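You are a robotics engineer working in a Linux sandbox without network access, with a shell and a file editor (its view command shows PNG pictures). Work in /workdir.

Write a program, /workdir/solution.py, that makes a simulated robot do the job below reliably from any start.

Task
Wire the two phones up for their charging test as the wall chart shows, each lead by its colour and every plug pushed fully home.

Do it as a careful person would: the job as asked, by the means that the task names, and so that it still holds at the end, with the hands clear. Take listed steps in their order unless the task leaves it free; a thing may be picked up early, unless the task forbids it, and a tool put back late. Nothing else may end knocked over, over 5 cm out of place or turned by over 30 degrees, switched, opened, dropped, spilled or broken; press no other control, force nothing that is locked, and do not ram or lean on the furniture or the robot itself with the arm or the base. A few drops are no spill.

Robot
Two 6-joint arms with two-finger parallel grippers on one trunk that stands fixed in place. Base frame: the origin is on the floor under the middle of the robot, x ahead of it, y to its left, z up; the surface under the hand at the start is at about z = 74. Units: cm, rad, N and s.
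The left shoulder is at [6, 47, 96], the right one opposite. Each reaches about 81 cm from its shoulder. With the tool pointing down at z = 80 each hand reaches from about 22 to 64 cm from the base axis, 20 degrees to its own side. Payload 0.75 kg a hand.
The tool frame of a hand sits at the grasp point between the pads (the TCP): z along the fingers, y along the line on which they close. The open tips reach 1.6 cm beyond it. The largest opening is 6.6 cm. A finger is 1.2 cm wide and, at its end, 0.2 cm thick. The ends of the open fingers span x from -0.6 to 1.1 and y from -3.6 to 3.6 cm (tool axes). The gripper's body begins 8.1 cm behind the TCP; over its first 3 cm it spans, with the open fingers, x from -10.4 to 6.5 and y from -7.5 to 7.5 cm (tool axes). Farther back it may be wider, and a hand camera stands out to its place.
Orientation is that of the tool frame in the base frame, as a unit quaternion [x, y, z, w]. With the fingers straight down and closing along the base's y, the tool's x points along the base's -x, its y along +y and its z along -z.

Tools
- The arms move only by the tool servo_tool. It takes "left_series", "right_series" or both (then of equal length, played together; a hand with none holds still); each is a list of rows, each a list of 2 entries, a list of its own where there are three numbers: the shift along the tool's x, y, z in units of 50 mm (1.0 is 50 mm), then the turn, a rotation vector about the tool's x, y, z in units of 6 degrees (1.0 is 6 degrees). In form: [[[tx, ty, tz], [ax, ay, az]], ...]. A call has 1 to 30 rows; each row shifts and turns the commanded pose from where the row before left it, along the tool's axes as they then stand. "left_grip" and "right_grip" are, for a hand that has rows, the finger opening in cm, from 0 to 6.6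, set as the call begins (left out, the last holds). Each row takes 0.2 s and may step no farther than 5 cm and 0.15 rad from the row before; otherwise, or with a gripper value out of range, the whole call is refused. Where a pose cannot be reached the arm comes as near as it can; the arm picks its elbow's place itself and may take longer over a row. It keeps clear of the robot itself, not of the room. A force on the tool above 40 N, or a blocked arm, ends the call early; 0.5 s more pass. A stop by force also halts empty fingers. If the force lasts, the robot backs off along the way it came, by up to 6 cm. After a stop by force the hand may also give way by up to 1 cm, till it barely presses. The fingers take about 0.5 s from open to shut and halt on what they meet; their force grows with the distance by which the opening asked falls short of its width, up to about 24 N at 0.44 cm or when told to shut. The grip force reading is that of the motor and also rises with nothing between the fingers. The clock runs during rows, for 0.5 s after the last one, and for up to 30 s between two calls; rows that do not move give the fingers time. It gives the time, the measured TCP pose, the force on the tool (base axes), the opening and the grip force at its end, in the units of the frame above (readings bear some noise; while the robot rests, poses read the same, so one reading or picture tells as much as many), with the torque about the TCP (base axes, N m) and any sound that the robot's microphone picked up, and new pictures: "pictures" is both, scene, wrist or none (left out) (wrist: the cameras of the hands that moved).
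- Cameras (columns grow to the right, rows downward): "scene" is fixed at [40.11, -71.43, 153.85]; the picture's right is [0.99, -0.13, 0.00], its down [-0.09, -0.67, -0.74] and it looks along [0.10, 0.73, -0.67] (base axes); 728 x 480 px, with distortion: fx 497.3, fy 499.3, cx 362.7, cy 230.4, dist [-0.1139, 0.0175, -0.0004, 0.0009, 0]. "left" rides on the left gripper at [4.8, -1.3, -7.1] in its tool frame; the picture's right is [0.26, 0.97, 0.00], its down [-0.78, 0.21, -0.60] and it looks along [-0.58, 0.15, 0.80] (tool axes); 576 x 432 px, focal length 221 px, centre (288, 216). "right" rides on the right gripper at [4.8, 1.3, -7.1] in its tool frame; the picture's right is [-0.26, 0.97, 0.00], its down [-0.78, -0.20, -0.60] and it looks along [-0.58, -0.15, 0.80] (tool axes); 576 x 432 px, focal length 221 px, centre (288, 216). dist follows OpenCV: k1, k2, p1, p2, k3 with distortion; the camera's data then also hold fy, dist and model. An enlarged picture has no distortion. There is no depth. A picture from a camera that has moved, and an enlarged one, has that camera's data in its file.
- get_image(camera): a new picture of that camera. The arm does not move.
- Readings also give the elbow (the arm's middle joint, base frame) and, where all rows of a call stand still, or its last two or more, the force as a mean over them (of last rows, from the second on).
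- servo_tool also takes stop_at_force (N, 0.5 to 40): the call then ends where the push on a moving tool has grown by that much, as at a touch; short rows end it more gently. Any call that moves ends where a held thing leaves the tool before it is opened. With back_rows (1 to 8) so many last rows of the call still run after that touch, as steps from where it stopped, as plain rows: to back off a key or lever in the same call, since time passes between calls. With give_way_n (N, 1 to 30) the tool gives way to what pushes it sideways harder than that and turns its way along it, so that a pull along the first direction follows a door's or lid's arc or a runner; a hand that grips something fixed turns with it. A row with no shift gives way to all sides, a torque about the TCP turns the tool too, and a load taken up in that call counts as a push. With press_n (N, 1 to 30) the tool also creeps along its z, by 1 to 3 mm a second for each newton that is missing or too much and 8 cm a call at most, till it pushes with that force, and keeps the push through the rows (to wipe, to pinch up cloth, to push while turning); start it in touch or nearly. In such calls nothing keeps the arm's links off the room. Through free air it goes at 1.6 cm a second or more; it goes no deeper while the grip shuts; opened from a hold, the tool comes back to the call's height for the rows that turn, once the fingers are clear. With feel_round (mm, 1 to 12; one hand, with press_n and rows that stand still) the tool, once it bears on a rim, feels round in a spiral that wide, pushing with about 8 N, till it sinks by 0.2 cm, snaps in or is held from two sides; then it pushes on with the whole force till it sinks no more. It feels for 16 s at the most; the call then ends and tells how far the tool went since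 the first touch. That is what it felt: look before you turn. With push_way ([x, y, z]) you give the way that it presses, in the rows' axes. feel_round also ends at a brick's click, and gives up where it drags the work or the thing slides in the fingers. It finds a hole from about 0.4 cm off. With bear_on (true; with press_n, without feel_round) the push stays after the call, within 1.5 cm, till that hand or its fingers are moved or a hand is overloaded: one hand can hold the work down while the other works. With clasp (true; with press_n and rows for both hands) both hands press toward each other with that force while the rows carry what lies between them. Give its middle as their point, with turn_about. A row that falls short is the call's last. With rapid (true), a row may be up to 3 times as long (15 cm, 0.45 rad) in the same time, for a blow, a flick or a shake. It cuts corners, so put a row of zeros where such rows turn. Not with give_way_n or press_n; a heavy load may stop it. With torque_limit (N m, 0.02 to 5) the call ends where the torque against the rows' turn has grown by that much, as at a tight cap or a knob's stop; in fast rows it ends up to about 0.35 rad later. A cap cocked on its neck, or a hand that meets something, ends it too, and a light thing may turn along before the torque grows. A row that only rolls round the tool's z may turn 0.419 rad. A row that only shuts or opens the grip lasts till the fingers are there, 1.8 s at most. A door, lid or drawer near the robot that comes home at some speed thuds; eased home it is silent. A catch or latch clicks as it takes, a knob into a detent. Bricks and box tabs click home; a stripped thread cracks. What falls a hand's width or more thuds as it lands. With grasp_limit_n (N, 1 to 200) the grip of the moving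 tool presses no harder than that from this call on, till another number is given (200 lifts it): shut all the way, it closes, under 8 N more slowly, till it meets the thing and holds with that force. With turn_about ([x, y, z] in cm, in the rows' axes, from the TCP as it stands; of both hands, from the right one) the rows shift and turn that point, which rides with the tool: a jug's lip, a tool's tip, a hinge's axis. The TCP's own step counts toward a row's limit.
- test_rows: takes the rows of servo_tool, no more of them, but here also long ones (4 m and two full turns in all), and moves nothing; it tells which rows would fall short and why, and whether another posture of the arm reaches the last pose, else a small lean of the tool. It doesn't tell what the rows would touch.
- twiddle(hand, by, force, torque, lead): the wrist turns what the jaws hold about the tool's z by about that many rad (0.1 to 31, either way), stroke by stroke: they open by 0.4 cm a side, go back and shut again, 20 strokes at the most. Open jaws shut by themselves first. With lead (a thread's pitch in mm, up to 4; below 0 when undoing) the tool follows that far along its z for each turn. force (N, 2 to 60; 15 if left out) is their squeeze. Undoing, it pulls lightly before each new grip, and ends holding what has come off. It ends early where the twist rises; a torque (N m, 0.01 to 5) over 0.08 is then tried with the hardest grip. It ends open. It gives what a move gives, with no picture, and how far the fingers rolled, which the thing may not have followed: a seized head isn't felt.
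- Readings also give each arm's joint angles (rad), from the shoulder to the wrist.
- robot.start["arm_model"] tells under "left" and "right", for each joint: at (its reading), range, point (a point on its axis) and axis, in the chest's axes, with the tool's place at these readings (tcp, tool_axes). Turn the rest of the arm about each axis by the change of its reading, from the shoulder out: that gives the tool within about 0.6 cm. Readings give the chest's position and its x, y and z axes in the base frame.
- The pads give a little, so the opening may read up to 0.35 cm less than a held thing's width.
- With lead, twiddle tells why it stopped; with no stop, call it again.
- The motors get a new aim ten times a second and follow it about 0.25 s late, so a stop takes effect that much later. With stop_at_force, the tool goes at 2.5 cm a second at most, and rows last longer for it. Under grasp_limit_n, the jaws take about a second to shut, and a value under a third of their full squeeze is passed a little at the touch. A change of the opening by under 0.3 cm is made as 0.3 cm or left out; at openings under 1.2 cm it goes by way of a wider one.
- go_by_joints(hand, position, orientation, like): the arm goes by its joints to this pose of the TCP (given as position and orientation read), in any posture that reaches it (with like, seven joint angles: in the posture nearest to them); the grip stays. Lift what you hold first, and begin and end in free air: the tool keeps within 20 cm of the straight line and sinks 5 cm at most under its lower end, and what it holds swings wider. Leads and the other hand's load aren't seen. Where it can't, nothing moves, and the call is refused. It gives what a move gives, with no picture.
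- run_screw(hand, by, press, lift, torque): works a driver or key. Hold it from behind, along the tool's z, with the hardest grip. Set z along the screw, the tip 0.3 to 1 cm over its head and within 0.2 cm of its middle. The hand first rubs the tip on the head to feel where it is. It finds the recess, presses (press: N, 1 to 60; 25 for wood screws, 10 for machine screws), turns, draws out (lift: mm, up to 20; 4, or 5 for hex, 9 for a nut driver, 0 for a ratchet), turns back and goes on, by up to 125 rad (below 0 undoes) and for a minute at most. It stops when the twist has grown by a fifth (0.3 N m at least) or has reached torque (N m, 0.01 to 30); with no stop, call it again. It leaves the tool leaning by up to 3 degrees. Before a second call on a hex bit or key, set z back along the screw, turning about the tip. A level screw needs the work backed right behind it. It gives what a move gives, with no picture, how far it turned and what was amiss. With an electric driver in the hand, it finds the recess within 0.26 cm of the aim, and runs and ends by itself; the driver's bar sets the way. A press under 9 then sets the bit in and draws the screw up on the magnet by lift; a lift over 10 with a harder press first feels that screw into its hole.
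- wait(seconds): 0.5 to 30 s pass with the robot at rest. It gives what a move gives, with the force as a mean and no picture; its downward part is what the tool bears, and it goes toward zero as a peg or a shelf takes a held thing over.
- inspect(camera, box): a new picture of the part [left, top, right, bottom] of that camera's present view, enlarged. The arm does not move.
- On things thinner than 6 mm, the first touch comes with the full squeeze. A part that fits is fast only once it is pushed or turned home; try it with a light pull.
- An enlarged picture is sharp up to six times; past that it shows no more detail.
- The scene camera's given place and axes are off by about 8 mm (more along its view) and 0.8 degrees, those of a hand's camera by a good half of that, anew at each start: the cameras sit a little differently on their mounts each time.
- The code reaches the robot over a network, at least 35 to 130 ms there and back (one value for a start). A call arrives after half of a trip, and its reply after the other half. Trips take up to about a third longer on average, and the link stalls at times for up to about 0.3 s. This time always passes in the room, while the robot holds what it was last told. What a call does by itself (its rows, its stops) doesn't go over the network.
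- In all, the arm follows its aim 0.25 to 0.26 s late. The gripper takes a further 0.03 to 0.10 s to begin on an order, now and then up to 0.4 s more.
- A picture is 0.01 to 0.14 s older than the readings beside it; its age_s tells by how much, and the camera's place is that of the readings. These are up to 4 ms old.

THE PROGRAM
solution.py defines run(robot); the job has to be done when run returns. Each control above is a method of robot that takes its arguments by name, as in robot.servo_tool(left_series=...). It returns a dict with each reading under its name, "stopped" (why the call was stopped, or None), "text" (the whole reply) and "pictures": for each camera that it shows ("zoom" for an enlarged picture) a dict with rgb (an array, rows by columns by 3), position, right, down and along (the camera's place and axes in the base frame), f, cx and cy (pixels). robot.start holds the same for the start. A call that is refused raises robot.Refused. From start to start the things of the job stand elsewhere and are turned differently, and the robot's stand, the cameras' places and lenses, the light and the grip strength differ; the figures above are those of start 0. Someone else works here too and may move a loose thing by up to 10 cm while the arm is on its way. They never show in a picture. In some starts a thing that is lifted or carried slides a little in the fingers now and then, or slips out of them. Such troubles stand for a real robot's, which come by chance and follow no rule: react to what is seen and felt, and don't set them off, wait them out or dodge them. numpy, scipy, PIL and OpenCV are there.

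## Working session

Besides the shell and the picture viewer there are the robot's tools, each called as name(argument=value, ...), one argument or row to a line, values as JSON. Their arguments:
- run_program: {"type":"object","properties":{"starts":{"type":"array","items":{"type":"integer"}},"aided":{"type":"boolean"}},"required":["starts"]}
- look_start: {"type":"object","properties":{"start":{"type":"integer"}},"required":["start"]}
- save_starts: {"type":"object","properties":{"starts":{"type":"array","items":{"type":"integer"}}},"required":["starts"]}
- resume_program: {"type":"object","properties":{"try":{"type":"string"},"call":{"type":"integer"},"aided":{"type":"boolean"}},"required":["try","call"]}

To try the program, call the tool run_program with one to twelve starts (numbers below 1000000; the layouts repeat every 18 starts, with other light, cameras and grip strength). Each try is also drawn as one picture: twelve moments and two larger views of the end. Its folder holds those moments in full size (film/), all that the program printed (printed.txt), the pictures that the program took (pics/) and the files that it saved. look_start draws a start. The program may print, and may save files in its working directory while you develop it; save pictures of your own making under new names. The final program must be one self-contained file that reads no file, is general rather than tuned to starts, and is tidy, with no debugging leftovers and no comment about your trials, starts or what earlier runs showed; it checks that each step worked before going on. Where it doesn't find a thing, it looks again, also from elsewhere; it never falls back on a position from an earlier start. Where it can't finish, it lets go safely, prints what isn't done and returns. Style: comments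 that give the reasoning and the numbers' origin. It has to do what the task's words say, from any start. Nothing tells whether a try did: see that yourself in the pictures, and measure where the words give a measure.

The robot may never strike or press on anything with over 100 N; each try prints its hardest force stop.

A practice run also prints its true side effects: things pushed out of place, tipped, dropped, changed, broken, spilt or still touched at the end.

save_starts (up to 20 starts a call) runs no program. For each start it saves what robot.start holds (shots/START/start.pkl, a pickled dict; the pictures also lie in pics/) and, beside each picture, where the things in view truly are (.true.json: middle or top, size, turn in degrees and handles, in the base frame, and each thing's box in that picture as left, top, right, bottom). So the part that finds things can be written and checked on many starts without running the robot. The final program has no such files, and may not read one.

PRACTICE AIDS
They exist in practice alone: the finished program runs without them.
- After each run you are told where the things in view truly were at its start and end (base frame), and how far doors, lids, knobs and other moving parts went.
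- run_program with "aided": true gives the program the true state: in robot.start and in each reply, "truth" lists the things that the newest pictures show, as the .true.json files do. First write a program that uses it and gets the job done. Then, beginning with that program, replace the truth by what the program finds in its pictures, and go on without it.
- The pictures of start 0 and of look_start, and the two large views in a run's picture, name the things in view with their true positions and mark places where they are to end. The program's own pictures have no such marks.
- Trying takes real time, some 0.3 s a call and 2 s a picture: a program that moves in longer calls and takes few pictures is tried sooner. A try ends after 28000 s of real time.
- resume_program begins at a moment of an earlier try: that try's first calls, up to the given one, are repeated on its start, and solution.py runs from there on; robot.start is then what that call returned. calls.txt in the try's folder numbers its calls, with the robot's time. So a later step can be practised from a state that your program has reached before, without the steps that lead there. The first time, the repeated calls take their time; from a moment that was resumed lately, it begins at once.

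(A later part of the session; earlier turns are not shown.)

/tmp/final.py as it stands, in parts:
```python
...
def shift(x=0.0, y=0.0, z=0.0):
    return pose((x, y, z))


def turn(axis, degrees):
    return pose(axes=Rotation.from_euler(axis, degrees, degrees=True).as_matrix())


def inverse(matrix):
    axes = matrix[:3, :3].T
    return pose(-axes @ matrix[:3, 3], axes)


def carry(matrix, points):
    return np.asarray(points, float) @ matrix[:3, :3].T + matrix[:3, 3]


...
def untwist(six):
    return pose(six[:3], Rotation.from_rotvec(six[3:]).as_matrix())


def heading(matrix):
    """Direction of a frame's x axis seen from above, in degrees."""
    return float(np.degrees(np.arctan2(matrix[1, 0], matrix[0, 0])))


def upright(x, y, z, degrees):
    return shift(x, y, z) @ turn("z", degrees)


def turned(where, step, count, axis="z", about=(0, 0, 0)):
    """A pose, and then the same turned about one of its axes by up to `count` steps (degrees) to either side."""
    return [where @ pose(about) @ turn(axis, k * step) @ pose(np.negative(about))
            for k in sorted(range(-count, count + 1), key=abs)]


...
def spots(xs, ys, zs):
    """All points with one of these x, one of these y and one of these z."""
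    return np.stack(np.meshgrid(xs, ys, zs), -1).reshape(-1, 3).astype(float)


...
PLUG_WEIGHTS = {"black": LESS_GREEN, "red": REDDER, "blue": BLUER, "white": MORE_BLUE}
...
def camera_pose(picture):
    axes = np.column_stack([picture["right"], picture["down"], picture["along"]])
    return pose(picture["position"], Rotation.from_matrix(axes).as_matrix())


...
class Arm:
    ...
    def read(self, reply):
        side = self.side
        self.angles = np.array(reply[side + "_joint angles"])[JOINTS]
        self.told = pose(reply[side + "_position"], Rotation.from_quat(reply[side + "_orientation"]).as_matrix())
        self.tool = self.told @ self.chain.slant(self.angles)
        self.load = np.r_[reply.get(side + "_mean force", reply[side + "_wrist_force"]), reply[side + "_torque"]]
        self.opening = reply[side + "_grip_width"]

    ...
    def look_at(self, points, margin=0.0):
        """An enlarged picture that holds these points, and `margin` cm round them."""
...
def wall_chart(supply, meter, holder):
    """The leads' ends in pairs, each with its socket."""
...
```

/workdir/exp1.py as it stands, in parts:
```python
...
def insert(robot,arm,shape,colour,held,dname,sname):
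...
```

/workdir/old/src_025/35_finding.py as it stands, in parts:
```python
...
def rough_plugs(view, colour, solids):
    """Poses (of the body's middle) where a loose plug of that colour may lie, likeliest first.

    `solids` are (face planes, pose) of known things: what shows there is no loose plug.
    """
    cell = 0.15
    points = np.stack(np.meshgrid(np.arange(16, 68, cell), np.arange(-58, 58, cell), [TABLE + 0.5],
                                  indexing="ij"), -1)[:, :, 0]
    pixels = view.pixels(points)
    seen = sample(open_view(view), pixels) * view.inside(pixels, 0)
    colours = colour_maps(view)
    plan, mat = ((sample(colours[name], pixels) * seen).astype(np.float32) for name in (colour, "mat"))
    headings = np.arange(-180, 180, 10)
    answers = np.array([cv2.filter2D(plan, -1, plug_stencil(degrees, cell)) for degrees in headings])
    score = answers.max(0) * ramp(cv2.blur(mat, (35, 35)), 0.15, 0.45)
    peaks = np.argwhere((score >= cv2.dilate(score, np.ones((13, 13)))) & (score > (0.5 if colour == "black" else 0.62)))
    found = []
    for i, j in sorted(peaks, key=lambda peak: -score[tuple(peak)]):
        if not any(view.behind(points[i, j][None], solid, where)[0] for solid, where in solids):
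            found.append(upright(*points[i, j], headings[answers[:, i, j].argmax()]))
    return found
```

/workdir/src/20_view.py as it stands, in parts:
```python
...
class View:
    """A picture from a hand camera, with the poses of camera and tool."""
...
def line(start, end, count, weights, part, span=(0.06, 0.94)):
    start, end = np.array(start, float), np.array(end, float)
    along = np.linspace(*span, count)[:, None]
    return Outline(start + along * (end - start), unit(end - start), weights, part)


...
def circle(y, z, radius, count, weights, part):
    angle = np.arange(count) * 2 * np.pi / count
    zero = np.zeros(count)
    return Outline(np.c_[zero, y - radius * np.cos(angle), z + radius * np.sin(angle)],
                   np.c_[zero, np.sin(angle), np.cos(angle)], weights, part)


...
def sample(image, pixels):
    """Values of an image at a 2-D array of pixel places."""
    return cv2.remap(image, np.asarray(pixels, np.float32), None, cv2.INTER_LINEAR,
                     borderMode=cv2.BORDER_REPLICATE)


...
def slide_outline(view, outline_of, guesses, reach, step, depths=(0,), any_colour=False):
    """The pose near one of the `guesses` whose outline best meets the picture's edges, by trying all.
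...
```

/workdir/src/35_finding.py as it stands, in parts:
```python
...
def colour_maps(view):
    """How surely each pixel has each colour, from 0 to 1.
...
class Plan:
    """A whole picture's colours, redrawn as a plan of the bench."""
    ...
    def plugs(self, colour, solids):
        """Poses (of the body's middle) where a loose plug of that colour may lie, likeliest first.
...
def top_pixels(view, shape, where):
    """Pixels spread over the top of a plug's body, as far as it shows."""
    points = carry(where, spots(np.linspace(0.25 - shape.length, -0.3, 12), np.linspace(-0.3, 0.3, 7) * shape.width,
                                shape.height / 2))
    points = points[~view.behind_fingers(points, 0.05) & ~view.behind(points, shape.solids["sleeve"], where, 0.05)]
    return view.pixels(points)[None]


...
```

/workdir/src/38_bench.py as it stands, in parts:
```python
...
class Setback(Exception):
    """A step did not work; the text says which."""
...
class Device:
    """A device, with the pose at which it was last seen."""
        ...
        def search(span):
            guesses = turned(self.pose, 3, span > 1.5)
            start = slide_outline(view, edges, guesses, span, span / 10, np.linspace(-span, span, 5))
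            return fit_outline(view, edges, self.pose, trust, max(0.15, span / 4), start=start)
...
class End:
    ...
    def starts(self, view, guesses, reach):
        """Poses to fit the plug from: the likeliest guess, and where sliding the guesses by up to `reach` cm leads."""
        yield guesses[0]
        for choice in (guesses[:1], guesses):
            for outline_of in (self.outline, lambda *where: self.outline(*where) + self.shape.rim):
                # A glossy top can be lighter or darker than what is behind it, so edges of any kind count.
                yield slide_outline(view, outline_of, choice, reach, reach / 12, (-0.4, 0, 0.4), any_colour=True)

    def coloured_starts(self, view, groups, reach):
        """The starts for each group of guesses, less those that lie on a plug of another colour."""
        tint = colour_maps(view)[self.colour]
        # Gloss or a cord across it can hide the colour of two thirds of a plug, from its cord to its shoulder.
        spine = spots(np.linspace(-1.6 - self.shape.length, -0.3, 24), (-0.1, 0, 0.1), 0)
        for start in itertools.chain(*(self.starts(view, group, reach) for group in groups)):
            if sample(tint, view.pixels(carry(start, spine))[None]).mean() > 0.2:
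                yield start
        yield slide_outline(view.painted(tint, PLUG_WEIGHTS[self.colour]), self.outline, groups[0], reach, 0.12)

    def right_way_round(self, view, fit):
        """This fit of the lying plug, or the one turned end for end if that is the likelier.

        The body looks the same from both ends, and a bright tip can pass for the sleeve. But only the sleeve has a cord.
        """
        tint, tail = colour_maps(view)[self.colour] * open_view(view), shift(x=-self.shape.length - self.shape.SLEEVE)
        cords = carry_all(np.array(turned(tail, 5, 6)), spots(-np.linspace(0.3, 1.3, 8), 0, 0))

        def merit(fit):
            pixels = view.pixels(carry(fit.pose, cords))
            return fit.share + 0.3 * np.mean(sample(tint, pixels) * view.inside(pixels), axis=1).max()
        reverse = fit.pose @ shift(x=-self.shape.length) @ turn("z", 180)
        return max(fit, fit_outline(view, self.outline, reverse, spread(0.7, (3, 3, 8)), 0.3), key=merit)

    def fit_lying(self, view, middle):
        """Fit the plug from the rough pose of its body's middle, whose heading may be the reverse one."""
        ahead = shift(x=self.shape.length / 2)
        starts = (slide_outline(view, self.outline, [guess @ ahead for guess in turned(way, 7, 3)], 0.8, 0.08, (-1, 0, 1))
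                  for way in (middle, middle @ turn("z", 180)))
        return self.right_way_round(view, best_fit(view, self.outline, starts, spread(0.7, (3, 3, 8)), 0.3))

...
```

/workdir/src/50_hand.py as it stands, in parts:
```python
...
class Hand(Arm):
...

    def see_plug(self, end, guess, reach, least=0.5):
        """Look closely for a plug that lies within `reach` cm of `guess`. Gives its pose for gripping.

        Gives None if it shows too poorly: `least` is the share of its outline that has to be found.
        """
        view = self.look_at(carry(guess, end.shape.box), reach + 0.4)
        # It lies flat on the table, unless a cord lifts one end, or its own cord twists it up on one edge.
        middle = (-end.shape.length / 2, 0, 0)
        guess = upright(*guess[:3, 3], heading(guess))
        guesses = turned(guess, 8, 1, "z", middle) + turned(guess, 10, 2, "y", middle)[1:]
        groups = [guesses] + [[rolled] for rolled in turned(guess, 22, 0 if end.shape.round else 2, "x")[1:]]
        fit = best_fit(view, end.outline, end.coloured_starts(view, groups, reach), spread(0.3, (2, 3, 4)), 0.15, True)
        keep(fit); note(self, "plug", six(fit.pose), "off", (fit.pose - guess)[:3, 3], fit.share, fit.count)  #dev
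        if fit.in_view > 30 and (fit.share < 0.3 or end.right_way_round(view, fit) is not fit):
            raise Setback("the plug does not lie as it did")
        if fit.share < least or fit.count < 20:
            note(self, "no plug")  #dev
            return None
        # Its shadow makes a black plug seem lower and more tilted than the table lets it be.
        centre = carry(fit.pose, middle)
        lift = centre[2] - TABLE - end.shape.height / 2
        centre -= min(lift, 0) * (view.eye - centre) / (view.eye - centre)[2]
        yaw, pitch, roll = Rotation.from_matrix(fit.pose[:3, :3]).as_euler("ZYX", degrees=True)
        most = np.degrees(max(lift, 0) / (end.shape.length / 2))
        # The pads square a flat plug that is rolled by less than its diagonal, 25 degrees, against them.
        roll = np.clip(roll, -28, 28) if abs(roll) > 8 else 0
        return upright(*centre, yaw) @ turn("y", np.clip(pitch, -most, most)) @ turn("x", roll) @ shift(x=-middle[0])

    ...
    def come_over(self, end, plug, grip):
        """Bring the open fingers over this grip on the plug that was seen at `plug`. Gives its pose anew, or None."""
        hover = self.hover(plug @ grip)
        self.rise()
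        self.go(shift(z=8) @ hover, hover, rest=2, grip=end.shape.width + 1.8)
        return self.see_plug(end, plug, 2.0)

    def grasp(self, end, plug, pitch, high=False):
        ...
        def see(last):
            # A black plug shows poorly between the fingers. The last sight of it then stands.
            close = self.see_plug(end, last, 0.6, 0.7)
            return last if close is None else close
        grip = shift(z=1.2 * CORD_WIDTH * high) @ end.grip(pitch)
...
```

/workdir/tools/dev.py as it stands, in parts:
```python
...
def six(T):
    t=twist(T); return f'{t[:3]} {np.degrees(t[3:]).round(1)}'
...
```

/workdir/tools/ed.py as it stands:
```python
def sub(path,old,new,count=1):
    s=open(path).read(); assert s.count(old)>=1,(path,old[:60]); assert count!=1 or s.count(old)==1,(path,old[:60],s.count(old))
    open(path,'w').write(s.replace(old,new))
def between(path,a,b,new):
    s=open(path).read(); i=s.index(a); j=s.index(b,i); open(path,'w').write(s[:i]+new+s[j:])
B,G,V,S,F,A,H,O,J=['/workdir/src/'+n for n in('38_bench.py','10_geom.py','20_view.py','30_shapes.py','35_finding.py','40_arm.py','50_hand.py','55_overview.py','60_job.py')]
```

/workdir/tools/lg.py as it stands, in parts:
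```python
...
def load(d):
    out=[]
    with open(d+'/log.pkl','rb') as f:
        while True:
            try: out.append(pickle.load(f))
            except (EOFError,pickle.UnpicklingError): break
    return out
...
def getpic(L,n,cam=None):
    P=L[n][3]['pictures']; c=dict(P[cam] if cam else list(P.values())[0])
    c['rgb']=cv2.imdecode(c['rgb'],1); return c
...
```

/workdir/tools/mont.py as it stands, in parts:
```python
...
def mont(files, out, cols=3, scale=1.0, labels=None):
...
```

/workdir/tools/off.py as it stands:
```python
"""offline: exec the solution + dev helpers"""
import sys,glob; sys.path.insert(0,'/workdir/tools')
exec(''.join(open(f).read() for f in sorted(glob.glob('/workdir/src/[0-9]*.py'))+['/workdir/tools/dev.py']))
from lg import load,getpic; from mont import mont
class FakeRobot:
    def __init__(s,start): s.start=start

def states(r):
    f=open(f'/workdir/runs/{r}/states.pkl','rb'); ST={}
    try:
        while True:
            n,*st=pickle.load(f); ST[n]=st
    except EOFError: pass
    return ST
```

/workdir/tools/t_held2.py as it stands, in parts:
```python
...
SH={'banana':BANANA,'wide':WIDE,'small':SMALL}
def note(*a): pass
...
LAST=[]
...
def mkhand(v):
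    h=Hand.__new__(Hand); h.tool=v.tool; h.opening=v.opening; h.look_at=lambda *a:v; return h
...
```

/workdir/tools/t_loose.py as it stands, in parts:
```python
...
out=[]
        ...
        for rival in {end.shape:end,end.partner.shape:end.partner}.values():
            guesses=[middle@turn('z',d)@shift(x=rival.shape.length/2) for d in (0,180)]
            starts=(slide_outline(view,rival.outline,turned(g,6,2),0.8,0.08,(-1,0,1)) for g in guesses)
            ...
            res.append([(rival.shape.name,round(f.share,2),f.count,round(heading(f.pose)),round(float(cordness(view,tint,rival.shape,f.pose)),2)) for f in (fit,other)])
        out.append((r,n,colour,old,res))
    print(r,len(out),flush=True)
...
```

```bash
cd /workdir; cat > tools/t_lying3.py <<'EOF'
"""t_lying3.py RUNFOLDER...: all logged views of lying plugs again; prints setbacks, poor views and jumps"""
exec(open('/workdir/tools/t_held2.py').read().split("if __name__")[0])
import re
devs=[Device(n) for n in ('supply','meter','holder')]; ends=wall_chart(*devs); tot=0
for r in sys.argv[1:]:
    L=load('runs/'+r); ST=states(r); last=-9
    for l in open(f'runs/{r}/notes.txt'):
        m=re.search(r'(PLAN|ASIDE|DRAW) (\w+) (\w+)',l)
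        if m: e=[x for x in ends if x.colour==m.group(2) and x.shape is SH[m.group(3)]][0]
        m=re.search(r'^(\d+) (.) plug \[',l)
        if not m: continue
        n=int(m.group(1)); k=int(m.group(2)=='R'); h0=ST[n-1][0][k]
        v=View(getpic(L,n),h0['tool'],h0['mount'],h0['opening']); h=mkhand(v)
        x=[float(x) for x in re.findall(r'-?\d+\.\d*',l.split(' plug ')[1])[:10]]; P=untwist(np.r_[x[:3],np.radians(x[3:6])])
        first=n-last>2; last=n; guess=upright(*(P[:3,3]-x[6:9]),heading(P)); tot+=1
        try: Q=h.see_plug(e,guess,2.0 if first else .6,.5 if first else .7); res='none' if Q is None else ''
        except Setback: res='SETBACK'
        d=np.linalg.norm((LAST[0].pose-P)[:3,3])
        if res or d>.4: print(r,n,first,e.colour,e.shape.name,res,round(LAST[0].share,2),LAST[0].count,'was',x[9],'jump',round(d,2),flush=True)
print(tot)
EOF
python3 - <<'EOF'
s=open('/workdir/tools/t_loose.py').read()
i=s.index("            guesses=[middle"); j=s.index("        out.append")
s=s[:i]+"""            f=rival.fit_lying(view,middle); px=top_pixels(view,rival.shape,f.pose)
            res.append((rival.shape.name,round(f.share,2),f.count,round(heading(f.pose)),round(float(sample(colour_maps(view)['mat'],px).mean()),2) if px.size else 9,round(heading(P))))
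"""+s[j:]
open('/workdir/tools/t_loose.py','w').write(s)
EOF
(timeout 1500 python3 tools/t_loose.py /tmp/l1.pkl $(cd runs; ls -d 039_* 036_*) > /tmp/l1.txt 2>&1 &) ; timeout 570 python3 tools/t_lying3.py $(cd runs; ls -d 039_* 036_*)
```

```text
036_start31 366 False white wide USB SETBACK 0.99 79 was 0.99 jump 0.02
036_start34 388 False white wide USB SETBACK 0.99 79 was 0.99 jump 0.09
036_start35 288 False white wide USB SETBACK 0.31 27 was 0.98 jump 0.28
036_start38 399 True black banana  0.82 81 was 0.89 jump 2.54
036_start38 401 False black banana SETBACK 0.26 25 was 0.92 jump 1.24
036_start38 403 False black banana SETBACK 0.07 6 was 0.91 jump 0.49
036_start38 405 False black banana SETBACK 0.05 5 was 0.91 jump 0.61
036_start38 407 False black banana SETBACK 0.13 12 was 0.91 jump 0.49
036_start38 409 False black banana SETBACK 0.13 12 was 0.91 jump 0.67
036_start47 212 True black banana  0.67 60 was 0.89 jump 0.87
036_start47 314 True black banana  0.82 72 was 0.7 jump 0.93
036_start6 275 False black banana none 0.7 51 was 0.72 jump 0.29
039_start506 232 False black banana  0.78 70 was 0.86 jump 0.56
039_start507 336 True black banana  0.89 79 was 0.87 jump 0.41
039_start513 414 False black banana SETBACK 0.17 13 was 0.15 jump 0.35
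039_start513 416 False black banana SETBACK 0.19 16 was 0.2 jump 0.08
039_start513 418 False black banana SETBACK 0.18 15 was 0.18 jump 0.09
039_start513 420 False black banana SETBACK 0.11 6 was 0.1 jump 0.28
039_start516 197 False black banana SETBACK 0.41 35 was 0.4 jump 0.42
039_start518 126 True white wide USB SETBACK 0.81 76 was 0.81 jump 0.12
039_start518 128 False white wide USB SETBACK 0.7 62 was 0.7 jump 0.11
039_start518 130 False white wide USB SETBACK 0.7 62 was 0.7 jump 0.13
039_start518 272 False white wide USB none 0.7 64 was 0.55 jump 0.49
039_start518 357 True white wide USB  0.98 91 was 0.7 jump 0.79
039_start518 359 False white wide USB  0.91 85 was 0.63 jump 0.73
039_start518 361 False white wide USB  0.85 73 was 0.45 jump 1.15
039_start519 371 True black banana  0.92 81 was 0.93 jump 0.47
039_start520 202 True black banana  0.9 84 was 0.95 jump 0.45
874
```

```bash
cd /workdir; python3 - <<'EOF'
import sys; sys.path.insert(0,'tools'); from mont import mont
S=[('036_start31',366),('036_start34',388),('036_start35',288),('039_start516',195),('039_start516',197),('039_start518',357),('039_start518',359),('039_start518',361),('036_start47',212),('036_start47',314),('039_start506',232),('039_start518',272)]
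mont([f'runs/{r}/dbg/{n:04d}.jpg' for r,n in S],'view/a.png',4,0.6,[f'{r[2:3]}.{r[9:]} {n}' for r,n in S])
EOF
awk '$1>=190 && $1<=207' runs/039_start516/notes.txt | cut -c1-200; cat /tmp/l1.txt | tail -1
```

```text
190 L loose blue wide USB [ 44.63 -13.64  74.67] [ 1.2 -0.  21.5] [0.36, 1.0] 104 True False
191 L loose red banana [44.32  7.97 74.64] [ 0.   2.2 20.4] [1.0] 101 False False
191 L OPTIONS [('red', 'supply', 1), ('black', 'meter', 0)]
191 L PLAN black banana plug into meter MINUS 0.81 left 64 -15 0.91
193 L plug [40.73  3.13 74.43] [  3.2  -3.3 -34.7] off [ 0.02  0.43 -0.12] 0.86 82
195 L plug [40.83  3.08 74.47] [  2.1  -3.6 -34.9] off [ 0.22 -0.1  -0.08] 0.87 80
195 L take [0.23 0.29 3.04] [0.23 0.3  3.05] [-0.  -0.5  0.3] [0.37 0.37 1.77]
197 L plug [40.25  2.68 74.33] [  0.6   2.6 -34.5] off [-0.45 -0.46 -0.22] 0.4 34
197 L no plug
197 L take [ 0.13 -0.18  0.56] [ 0.13 -0.19  0.58] [-0.2 -0.7 -0.3] [-3.85  5.93 11.12]
199 L plug [41.08  2.99 74.67] [  0.1  -0.6 -32.1] off [ 0.38 -0.16  0.12] 0.85 71
199 L take [-0.8   0.23  0.17] [-0.78  0.15  0.12] [ 0.3  1.5 -2.4] [-4.78  7.3   8.85]
201 L plug [41.17  2.95 74.66] [ -0.3  -1.1 -33.3] off [ 0.09 -0.04 -0.01] 0.87 74
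201 L take [-0.03 -0.03  0.19] [-0.03  0.01  0.17] [-0.   0.6  1.1] [-2.91  5.37  4.64]
207 L tip [-5.47  0.06  7.43] [ 0.1 -0.4  0.4] (0.99, 118)
039_start506 357
```

View /workdir/view/a.png

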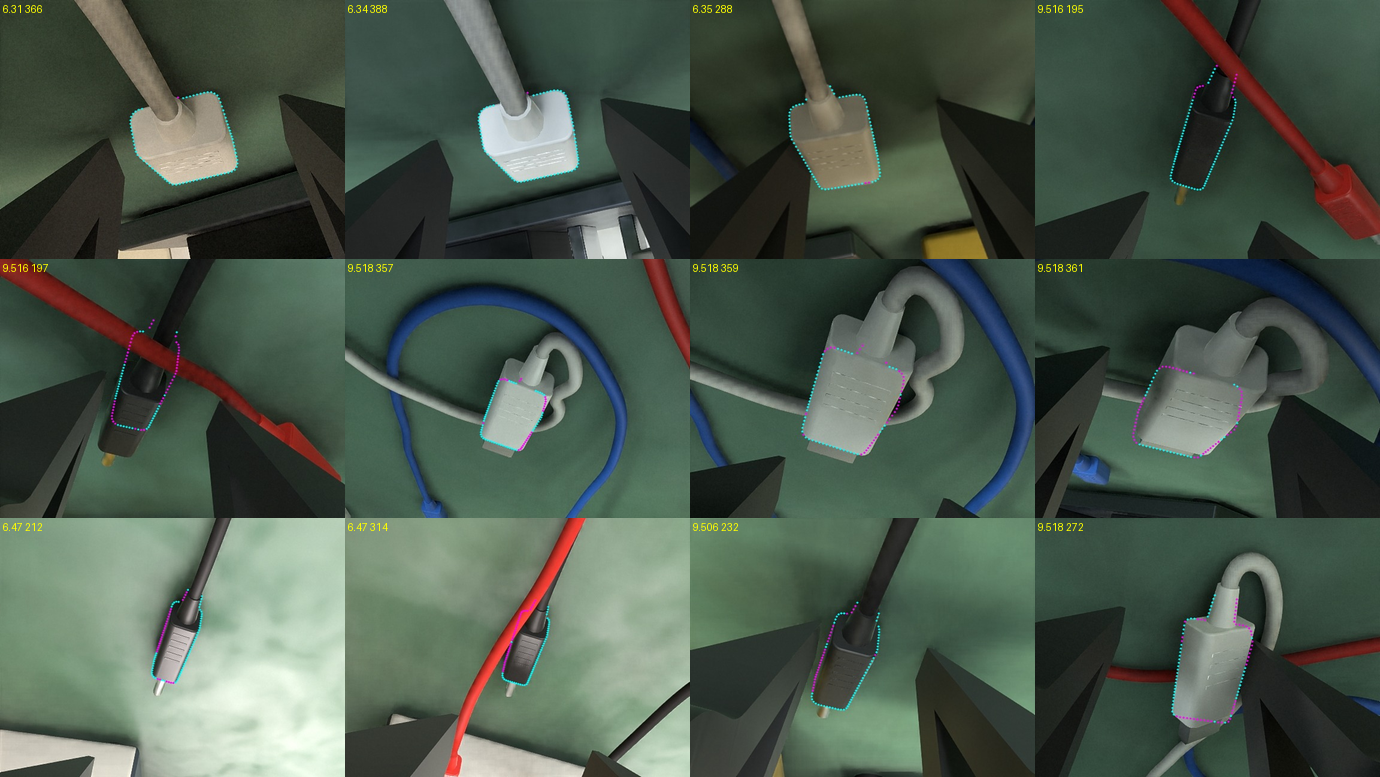

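```bash
cd /workdir; cat > /tmp/e.py <<'EOF'
exec(open('tools/ed.py').read())
between(B,'''        tint = colour_maps(view)[self.colour]
        # Gloss''','''    def right_way_round''','''        colours = colour_maps(view)
        spine = spots(np.linspace(-1.6 - self.shape.length, -0.3, 24), (-0.1, 0, 0.1), 0)
        for start in itertools.chain(*(self.starts(view, group, reach) for group in groups)):
            pixels = view.pixels(carry(start, spine))[None]
            shares = {colour: sample(colours[colour], pixels).mean() for colour in PLUG_WEIGHTS}
            # Gloss or a cord across it can hide the colour of two thirds of a plug, and deep shade all of it.
            if shares[self.colour] > 0.2 or max(shares.values()) < 0.4:
                yield start
        painted = view.painted(colours[self.colour], PLUG_WEIGHTS[self.colour])
        yield slide_outline(painted, self.outline, groups[0], reach, 0.12)

''')
between(H,'''    def see_plug(self''','''        view = self.look_at(carry(guess, end.shape.box)''','''    def see_plug(self, end, guess, close=False):
        """Look for a plug that lies about `guess`, from over it or with the fingers `close` round it.

        Gives its pose for gripping, or None if it shows too poorly.
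        """
        reach, least = (0.6, 0.7) if close else (2.0, 0.5)
''')
between(H,'''        if fit.in_view > 30 and (fit.share < 0.3''','''            note(self, "no plug")''','''        if close and fit.in_view > 30 and fit.share < 0.3:
            raise Setback("the plug has been pushed aside")
        if fit.share < least or fit.count < 20 or fit.share < 0.9 and end.right_way_round(view, fit) is not fit:
''')
sub(H,'''            close = self.see_plug(end, last, 0.6, 0.7)
            return last if close is None else close''','''            seen = self.see_plug(end, last, close=True)
            return last if seen is None else seen''')
sub(H,'return self.see_plug(end, plug, 2.0)','return self.see_plug(end, plug)')
sub('tools/t_lying3.py','h.see_plug(e,guess,2.0 if first else .6,.5 if first else .7)','h.see_plug(e,guess,not first)')
EOF
python3 /tmp/e.py; timeout 570 python3 tools/t_lying3.py $(cd runs; ls -d 039_* 036_*); tail -1 /tmp/l1.txt
```

```text
036_start35 288 False white wide USB none 0.31 27 was 0.98 jump 0.28
036_start38 399 True black banana  0.82 81 was 0.89 jump 2.54
036_start38 401 False black banana SETBACK 0.26 25 was 0.92 jump 1.24
036_start38 403 False black banana SETBACK 0.07 6 was 0.91 jump 0.49
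036_start38 405 False black banana SETBACK 0.05 5 was 0.91 jump 0.61
036_start38 407 False black banana SETBACK 0.13 12 was 0.91 jump 0.49
036_start38 409 False black banana SETBACK 0.13 12 was 0.91 jump 0.67
036_start47 212 True black banana  0.67 60 was 0.89 jump 0.87
036_start47 314 True black banana  0.82 72 was 0.7 jump 0.93
036_start6 275 False black banana none 0.7 51 was 0.72 jump 0.29
039_start506 232 False black banana  0.78 70 was 0.86 jump 0.56
039_start507 336 True black banana  0.89 79 was 0.87 jump 0.41
039_start513 414 False black banana SETBACK 0.14 13 was 0.15 jump 0.77
039_start513 416 False black banana SETBACK 0.19 16 was 0.2 jump 0.08
039_start513 418 False black banana SETBACK 0.18 15 was 0.18 jump 0.09
039_start513 420 False black banana SETBACK 0.07 7 was 0.1 jump 0.59
039_start516 197 False black banana none 0.41 35 was 0.4 jump 0.42
039_start518 126 True white wide USB none 0.81 76 was 0.81 jump 0.12
039_start518 128 False white wide USB none 0.7 62 was 0.7 jump 0.11
039_start518 130 False white wide USB none 0.7 62 was 0.7 jump 0.13
039_start518 272 False white wide USB none 0.7 64 was 0.55 jump 0.49
039_start518 357 True white wide USB  0.98 91 was 0.7 jump 0.79
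039_start518 359 False white wide USB  0.91 85 was 0.63 jump 0.73
039_start518 361 False white wide USB  0.85 73 was 0.45 jump 1.15
039_start519 371 True black banana  0.92 81 was 0.93 jump 0.47
039_start520 202 True black banana  0.9 84 was 0.95 jump 0.45
874
039_start520 571
```

```bash
cd /workdir; cat > /tmp/t.py <<'EOF'
exec(open('/workdir/tools/t_held2.py').read().split("if __name__")[0])
r='036_start35'; L=load('runs/'+r); ST=states(r); ims=[]
for r,n,k in (('036_start35',288,0),('036_start47',212,0),('036_start47',314,0)):
    L=load('runs/'+r); ST=states(r); k=int(L[n][2]['camera']=='right'); h0=ST[n-1][0][k]
    v=View(getpic(L,n),h0['tool'],h0['mount'],h0['opening']); c=colour_maps(v)
    ims+=[v.rgb.astype('u1'),(255*np.dstack([c['red'],c['white'],c['blue']])).astype('u1'),(255*np.dstack([c['yellow'],c['mat'],c['black']])).astype('u1')]
mont(ims,'view/a.png',3,.6,['']*9)
EOF
python3 /tmp/t.py
python3 - <<'EOF'
import pickle,numpy as np
R=pickle.load(open('/tmp/l1.pkl','rb'))
for r,n,c,old,res in R:
    a=max(res,key=lambda f:f[1]); ok=a[1]>.55 and a[2]>45
    if ok and (a[4]>.15 or abs((a[3]-a[5]+180)%360-180)>8 or a[1]<old-.08) or not ok and old>.55: print(r,n,c,old,a,ok)
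print([ (r[:2],max(r[4],key=lambda f:f[1])) for r in R if .45<max(f[1] for f in r[4])<=.55])
EOF
```

```text
036_start31 194 red 0.67 ('banana', 0.15, 14, -154, 0.15, 8) False
036_start31 195 red 0.99 ('banana', 0.28, 29, 19, 0.03, 16) False
036_start35 59 blue 0.62 ('wide USB', 1.0, 62, -12, 0.0, 168) True
036_start35 160 blue 0.52 ('wide USB', 1.0, 53, -12, 0.0, 168) True
036_start35 214 blue 0.45 ('wide USB', 1.0, 52, -12, 0.0, 168) True
039_start507 46 black 0.75 ('banana', 0.99, 79, 0, 0.0, 179) True
039_start507 122 black 0.6 ('banana', 0.59, 38, 4, 0.0, 4) False
039_start518 122 white 0.78 ('wide USB', 0.86, 82, 32, 0.0, -148) True
039_start520 50 red 0.99 ('banana', 0.43, 42, 27, 0.06, 27) False
039_start520 385 white 1.0 ('wide USB', 0.42, 42, -19, 0.04, -19) False
039_start520 470 white 1.0 ('small USB', 0.18, 15, 132, 1.0, -48) False
[(('036_start31', 47), ('wide USB', 0.46, 48, 28, 0.08, 29)), (('036_start31', 192), ('wide USB', 0.49, 51, 2, 0.06, 3)), (('036_start39', 205), ('wide USB', 0.48, 27, -172, 1.0, -172)), (('036_start39', 306), ('wide USB', 0.46, 28, -171, 1.0, -171)), (('036_start39', 397), ('wide USB', 0.48, 27, -172, 1.0, -173)), (('036_start39', 498), ('wide USB', 0.46, 25, 178, 1.0, 177)), (('036_start44', 167), ('wide USB', 0.46, 26, -171, 1.0, -171)), (('036_start44', 223), ('wide USB', 0.46, 26, -171, 1.0, -171)), (('036_start44', 267), ('wide USB', 0.47, 27, -171, 1.0, -171)), (('036_start44', 317), ('wide USB', 0.46, 26, -171, 1.0, -172)), (('036_start46', 167), ('wide USB', 0.53, 29, 40, 0.99, 40)), (('036_start46', 223), ('wide USB', 0.53, 30, 40, 1.0, 39)), (('039_start506', 169), ('wide USB', 0.46, 26, -179, 1.0, -179)), (('039_start507', 187), ('wide USB', 0.54, 39, 11, 0.91, 11)), (('039_start507', 287), ('wide USB', 0.47, 38, 12,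 0.9, 11))]
```

View /workdir/view/a.png

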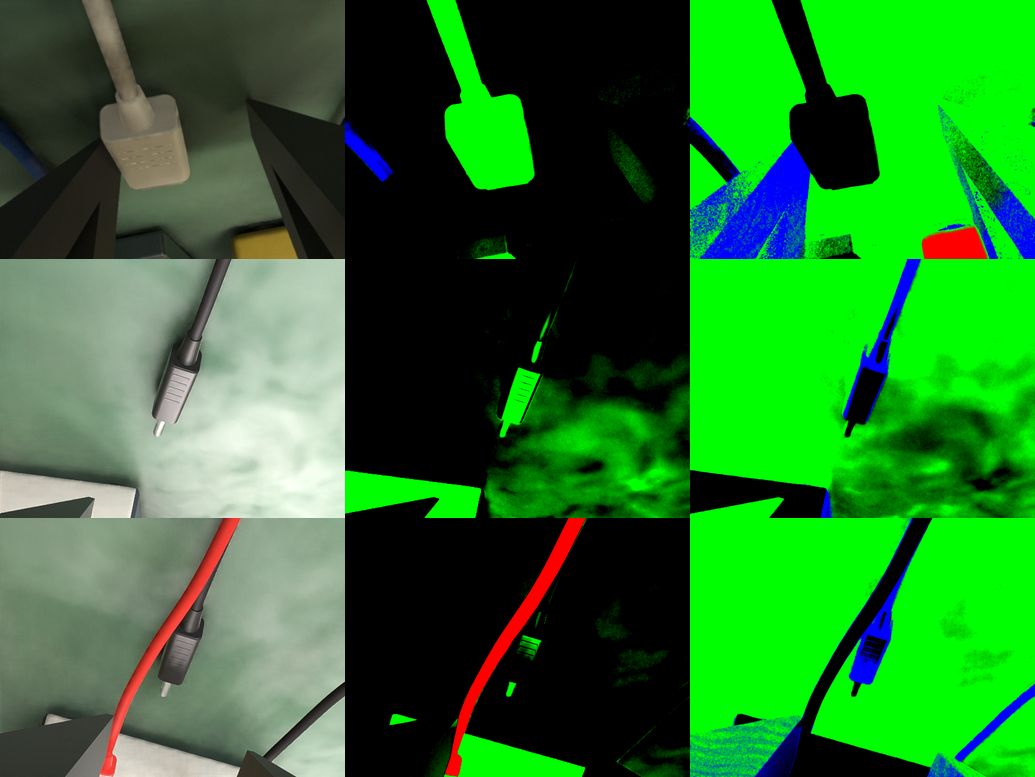

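```bash
cd /workdir; grep -E '^(28[2-9]|29[0-2]) ' runs/036_start35/notes.txt | cut -c1-200; grep -E '^(4[5-9]|5[0-2]|38[2-6]|46[6-9]|470) ' runs/039_start520/notes.txt | cut -c1-200;  grep -E '^(18[89]|19[0-6]) ' runs/036_start31/notes.txt | cut -c1-200; cat > /tmp/t.py <<'EOF'
exec(open('/workdir/tools/t_held2.py').read().split("if __name__")[0])
for r,ns in (('039_start520',range(44,51)),('036_start31',range(188,196)),('036_start35',range(284,290))):
    L=load('runs/'+r); ST=states(r)
    for n in ns:
        if L[n][1]=='servo_tool': print(r,n,'servo'); continue
        k=int(L[n][2]['camera']=='right'); h0=ST[n-1][0][k]; p=getpic(L,n)
        print(r,n,L[n][1],L[n][2],np.round(p['position'],2),(h0['told']@h0['told_mount'])[:3,3])
EOF
python3 /tmp/t.py
```

```text
282 R plug [42.87 -9.87 74.82] [ 0.3 -0.9 -0.6] off [-0.06  0.1   0.34] 1.0 95
284 R plug [42.86 -9.82 74.8 ] [ 0.  -0.3 -0.6] off [-0.01  0.05 -0.02] 0.88 83
284 R take [ 0.3  -0.04  2.89] [ 0.3  -0.05  2.92] [ 0.8 -0.9 -0.2] [0.69 0.66 1.77]
286 R plug [42.98 -9.8  74.84] [ 0.4 -3.7 -0.2] off [0.12 0.02 0.04] 0.88 78
286 R take [-0.34 -0.34  0.09] [-0.31 -0.35 -0.03] [-0.6  3.7 -0.5] [-4.76 -5.63  7.44]
288 R plug [ 42.82 -10.68  74.76] [ 0.2 -0.7 -6. ] off [-0.16 -0.88 -0.08] 0.98 82
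288 R take [0.12 0.71 0.05] [0.08 0.9  0.15] [ 0.3 -3.2  5.9] [-6.07 -7.86  9.93]
290 R plug [ 42.7  -11.51  74.76] [  0.1  -0.7 -10. ] off [-0.12 -0.83  0.01] 0.98 86
290 R take [-0.02  0.69  0.05] [-0.02  0.82  0.04] [-0.5  0.3  4. ] [-5.85 -7.79  9.07]
47 R loose black banana [40.61 18.81 75.21] [  -0.1    0.2 -172.8] [0.3] 28 True False
48 R loose blue wide USB [40.37 -4.38 74.38] [ -0.1   0.9 -22. ] [0.38, 1.0] 94 False False
49 R loose blue small USB [ 36.92 -11.65  74.06] [  0.8  -0.2 -23.8] [1.0, 0.31] 94 False False
50 R loose red banana [44.56  4.18 74.61] [-0.9  0.1 27.5] [0.99] 97 False False
51 R loose red banana [38.1  10.77 74.43] [ 1.   1.  27.2] [1.0] 98 False False
52 R loose white wide USB [ 48.36 -20.89  74.76] [  0.2   0.3 -19.3] [0.41, 1.0] 100 False False
384 R loose blue small USB [ 36.99 -12.16  74.27] [ -0.2  -0.1 -39.7] [1.0, 0.32] 101 False False
385 R loose white wide USB [ 48.35 -20.95  74.73] [  0.2   0.6 -19.3] [0.4, 1.0] 100 False False
386 R loose white small USB [ 45.76 -28.57  74.49] [ -0.3   0.3 -19.1] [1.0, 0.35] 98 False False
386 R OPTIONS [('white', 'meter', 1)]
386 R ASIDE blue small USB plug into holder blue phone [ 36.99 -12.16  74.41] [  0.    0.  -39.7] [ 42.   -11.    74.41] [ 0.   0.  -6.7] 64 False
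469 R loose blue small USB [ 43.28 -11.91  74.39] [ -0.1   0.7 -20. ] [1.0, 0.32] 105 False False
470 R loose white small USB [ 45.03 -27.27  74.68] [  0.6   0.5 -48.3] [1.0, 0.34] 96 False False
470 R OPTIONS [('blue', 'holder', 1)]
470 R ASIDE white small USB plug into holder white phone [ 45.03 -27.27  74.41] [  0.    0.  -48.3] [ 44.   -32.    74.41] [ 0.   0.  -6.7] 64 False
188 L loose red banana [43.55  3.98 74.54] [0.4 0.9 8.1] [1.0] 104 False False
188 L OPTIONS [('red', 'meter', 9), ('red', 'supply', 1)]
192 R loose blue wide USB [39.85 -7.23 74.01] [-0.4 -0.2  2.9] [0.28, 0.52] 55 True False
193 R loose blue small USB [ 39.86 -11.17  74.35] [ 0.1 -0.9 23.5] [1.0, 0.36] 103 False False
194 R loose red banana [43.63  4.06 74.7 ] [ 0.3 -0.4  8.5] [0.67] 68 False False
195 R loose red banana [42.73 -4.75 74.34] [-0.9  1.1 15.8] [0.99] 102 True False
196 R loose white small USB [ 41.49 -33.39  74.43] [  0.8  -0.5 -21.9] [1.0, 0.35] 98 False False
039_start520 44 inspect {'camera': 'right', 'box': [157, 29, 389, 203]} [ 40.12 -27.66  98.65] [ 40.03 -27.65  98.66]
039_start520 45 servo
039_start520 46 get_image {'camera': 'right'} [ 40.16 -11.02 110.86] [ 40.15 -10.98 110.83]
039_start520 47 inspect {'camera': 'right', 'box': [443, 45, 539, 117]} [ 40.18 -10.99 110.71] [ 40.15 -10.98 110.83]
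039_start520 48 inspect {'camera': 'right', 'box': [276, 13, 380, 91]} [ 40.18 -10.98 110.7 ] [ 40.15 -10.98 110.83]
039_start520 49 inspect {'camera': 'right', 'box': [218, 0, 330, 84]} [ 40.17 -10.98 110.7 ] [ 40.15 -10.98 110.83]
039_start520 50 inspect {'camera': 'right', 'box': [326, 51, 422, 123]} [ 40.17 -10.98 110.69] [ 40.15 -10.98 110.83]
036_start31 188 inspect {'camera': 'left', 'box': [196, 52, 292, 124]} [ 39.01   9.53 111.35] [ 38.96   9.51 111.31]
036_start31 189 servo
036_start31 190 servo
036_start31 191 get_image {'camera': 'right'} [ 40.33 -10.79 109.93] [ 40.32 -10.77 109.95]
036_start31 192 inspect {'camera': 'right', 'box': [262, 16, 358, 88]} [ 40.35 -10.8  109.8 ] [ 40.32 -10.77 109.95]
036_start31 193 inspect {'camera': 'right', 'box': [224, 10, 328, 88]} [ 40.35 -10.8  109.8 ] [ 40.32 -10.77 109.95]
036_start31 194 inspect {'camera': 'right', 'box': [341, 43, 437, 115]} [ 40.34 -10.8  109.8 ] [ 40.32 -10.77 109.95]
036_start31 195 inspect {'camera': 'right', 'box': [275, 35, 371, 107]} [ 40.34 -10.8  109.8 ] [ 40.32 -10.77 109.95]
036_start35 284 inspect {'camera': 'right', 'box': [185, 71, 369, 209]} [33.79 -8.69 82.96] [33.77 -8.73 82.94]
036_start35 285 servo
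036_start35 286 inspect {'camera': 'right', 'box': [202, 123, 386, 261]} [33.49 -8.85 80.21] [33.43 -8.9  80.18]
036_start35 287 servo
036_start35 288 inspect {'camera': 'right', 'box': [194, 121, 378, 259]} [33.41 -8.66 79.68] [33.38 -8.72 79.66]
036_start35 289 servo
```

```bash
cd /workdir; cat > /tmp/e.py <<'EOF'
exec(open('tools/ed.py').read())
between(B,'''        ahead = shift(x=self.shape.length / 2)''','''        return self.right_way_round(view, best_fit''','''        ways = ([guess @ shift(x=self.shape.length / 2) for guess in turned(middle @ turn("z", degrees), 7, 3)]
                for degrees in (0, 180))
        starts = (slide_outline(view, self.outline, guesses, 1.4, 0.1, (-1, 0, 1)) for guesses in ways)
''')
EOF
python3 /tmp/e.py; time ( (timeout 570 python3 tools/t_loose.py /tmp/l1.pkl $(cd runs; ls -d 039_*) > /tmp/l1.txt 2>&1 &) ; timeout 570 python3 tools/t_loose.py /tmp/l2.pkl $(cd runs; ls -d 036_*) | tail -1; sleep 8 )
cat > /tmp/an.py <<'EOF'
import pickle,numpy as np
R=pickle.load(open('/tmp/l1.pkl','rb'))+pickle.load(open('/tmp/l2.pkl','rb'))
for r,n,c,old,res in R:
    a=max(res,key=lambda f:f[1]); ok=a[1]>.55 and a[2]>45 and a[4]<.5
    if ok and (a[4]>.15 or abs((a[3]-a[5]+180)%360-180)>8 or abs(a[1]-old)>.1) or not ok and old>.55: print(r,n,c,old,a,ok)
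print([ (r[:2],max(r[4],key=lambda f:f[1])) for r in R if .5<max(f[1] for f in r[4])<=.7])
EOF
python3 /tmp/an.py
```

```text
036_start6 282
039_start507 46 black 0.75 ('banana', 0.99, 79, 0, 0.0, 179) True
039_start507 122 black 0.6 ('banana', 0.59, 38, 4, 0.0, 4) False
039_start513 47 black 0.89 ('banana', 0.56, 54, 12, 0.0, 11) True
039_start513 107 black 0.83 ('banana', 0.95, 98, 11, 0.0, 12) True
039_start518 122 white 0.78 ('wide USB', 0.86, 82, 32, 0.0, -148) True
039_start519 368 black 0.91 ('banana', 0.4, 37, 108, 0.52, -83) False
039_start520 75 black 0.33 ('banana', 0.74, 73, 9, 0.0, -174) True
036_start31 47 blue 0.54 ('wide USB', 0.76, 79, 30, 0.0, 29) True
036_start31 48 blue 0.45 ('small USB', 1.0, 103, 23, 0.0, 22) True
036_start31 192 blue 0.52 ('wide USB', 1.0, 95, 4, 0.0, 3) True
036_start31 194 red 0.67 ('banana', 1.0, 101, 9, 0.0, 8) True
036_start35 59 blue 0.62 ('wide USB', 1.0, 62, -12, 0.0, 168) True
036_start35 160 blue 0.52 ('wide USB', 1.0, 55, -12, 0.0, 168) True
036_start35 214 blue 0.45 ('wide USB', 1.0, 52, -12, 0.0, 168) True
036_start39 133 red 0.37 ('banana', 0.99, 98, -16, 0.0, 166) True
036_start39 190 white 0.15 ('small USB', 1.0, 98, -71, 0.0, -81) True
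036_start46 109 black 0.9 ('banana', 0.71, 67, 30, 0.0, 30) True
[(('039_start507', 122), ('banana', 0.59, 38, 4, 0.0, 4)), (('039_start513', 47), ('banana', 0.56, 54, 12, 0.0, 11)), (('036_start31', 50), ('banana', 0.55, 57, 11, 0.0, 10)), (('036_start39', 135), ('wide USB', 0.52, 52, 28, 0.03, -153)), (('036_start46', 167), ('wide USB', 0.51, 30, 39, 0.71, 40)), (('036_start46', 223), ('wide USB', 0.55, 30, 40, 0.99, 39))]
real	5m56.807s
user	5m43.328s
sys	0m3.644s
```

```bash
cd /workdir; cat > /tmp/t.py <<'EOF'
exec(open('/workdir/tools/t_held2.py').read().split("if __name__")[0])
devs=[Device(n) for n in ('supply','meter','holder')]; ends=wall_chart(*devs); ims=[];lab=[]
for r,n,colour in (('036_start31',47,'blue'),('036_start31',48,'blue'),('036_start31',50,'red'),('036_start39',133,'red'),('036_start39',135,'white'),('036_start39',190,'white'),('039_start513',47,'black'),('039_start519',368,'black'),('036_start46',109,'black'),('039_start507',122,'black'),('039_start520',75,'black'),('036_start31',192,'blue')):
    L=load('runs/'+r); ST=states(r); k=int(L[n][2]['camera']=='right')
    def V(n):
        h=ST[n-1][0][k]; p=getpic(L,n); return View(p,camera_pose(p)@inverse(h['told_mount'])@inverse(h['told'])@h['tool'],h['mount'],h['opening'])
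    n0=max(i for i in range(n) if L[i][1]=='get_image'); v0=V(n0); v=V(n); im=v.rgb.astype('u1').copy()
    print(r,n,six(inverse(v0.camera)@v.camera),getpic(L,n0).get('age_s'))
    for c in Plan(v0).plugs(colour,[]):
        a,b=v.pixels(carry(c,[(0,0,0),(1.4,0,0)])).astype(int); cv2.line(im,tuple(map(int,a)),tuple(map(int,b)),(255,255,0),2); cv2.circle(im,tuple(map(int,a)),4,(255,255,0),-1)
    ims.append(im); lab.append(f'{r[9:]} {n}')
mont(ims,'view/a.png',4,.6,lab)
EOF
python3 /tmp/t.py
```

```text
036_start31 47 [ 0.02 -0.06  0.09] [ 0.3 -0.2 -0.2] 0.046
036_start31 48 [ 0.02 -0.06  0.09] [ 0.3 -0.2 -0.2] 0.046
036_start31 50 [ 0.03 -0.07  0.09] [ 0.3 -0.2 -0.2] 0.046
036_start39 133 [-0.    0.   -0.02] [0. 0. 0.] 0.046
036_start39 135 [-0.    0.   -0.02] [0. 0. 0.] 0.046
036_start39 190 [ 0.01 -0.09  0.07] [ 0.2 -0.2 -0.2] 0.036
039_start513 47 [0.01 0.   0.  ] [-0.  0.  0.] 0.043
039_start519 368 [0.   0.01 0.01] [-0. -0. -0.] 0.043
036_start46 109 [-0.    0.01 -0.01] [-0.  0.  0.] 0.088
039_start507 122 [-0.01 -0.01 -0.01] [ 0.  0. -0.] 0.128
039_start520 75 [-0.01 -0.06  0.08] [ 0.2 -0.2 -0.1] 0.023
036_start31 192 [-0.01 -0.05  0.12] [ 0.3 -0.2 -0.1] 0.043
```

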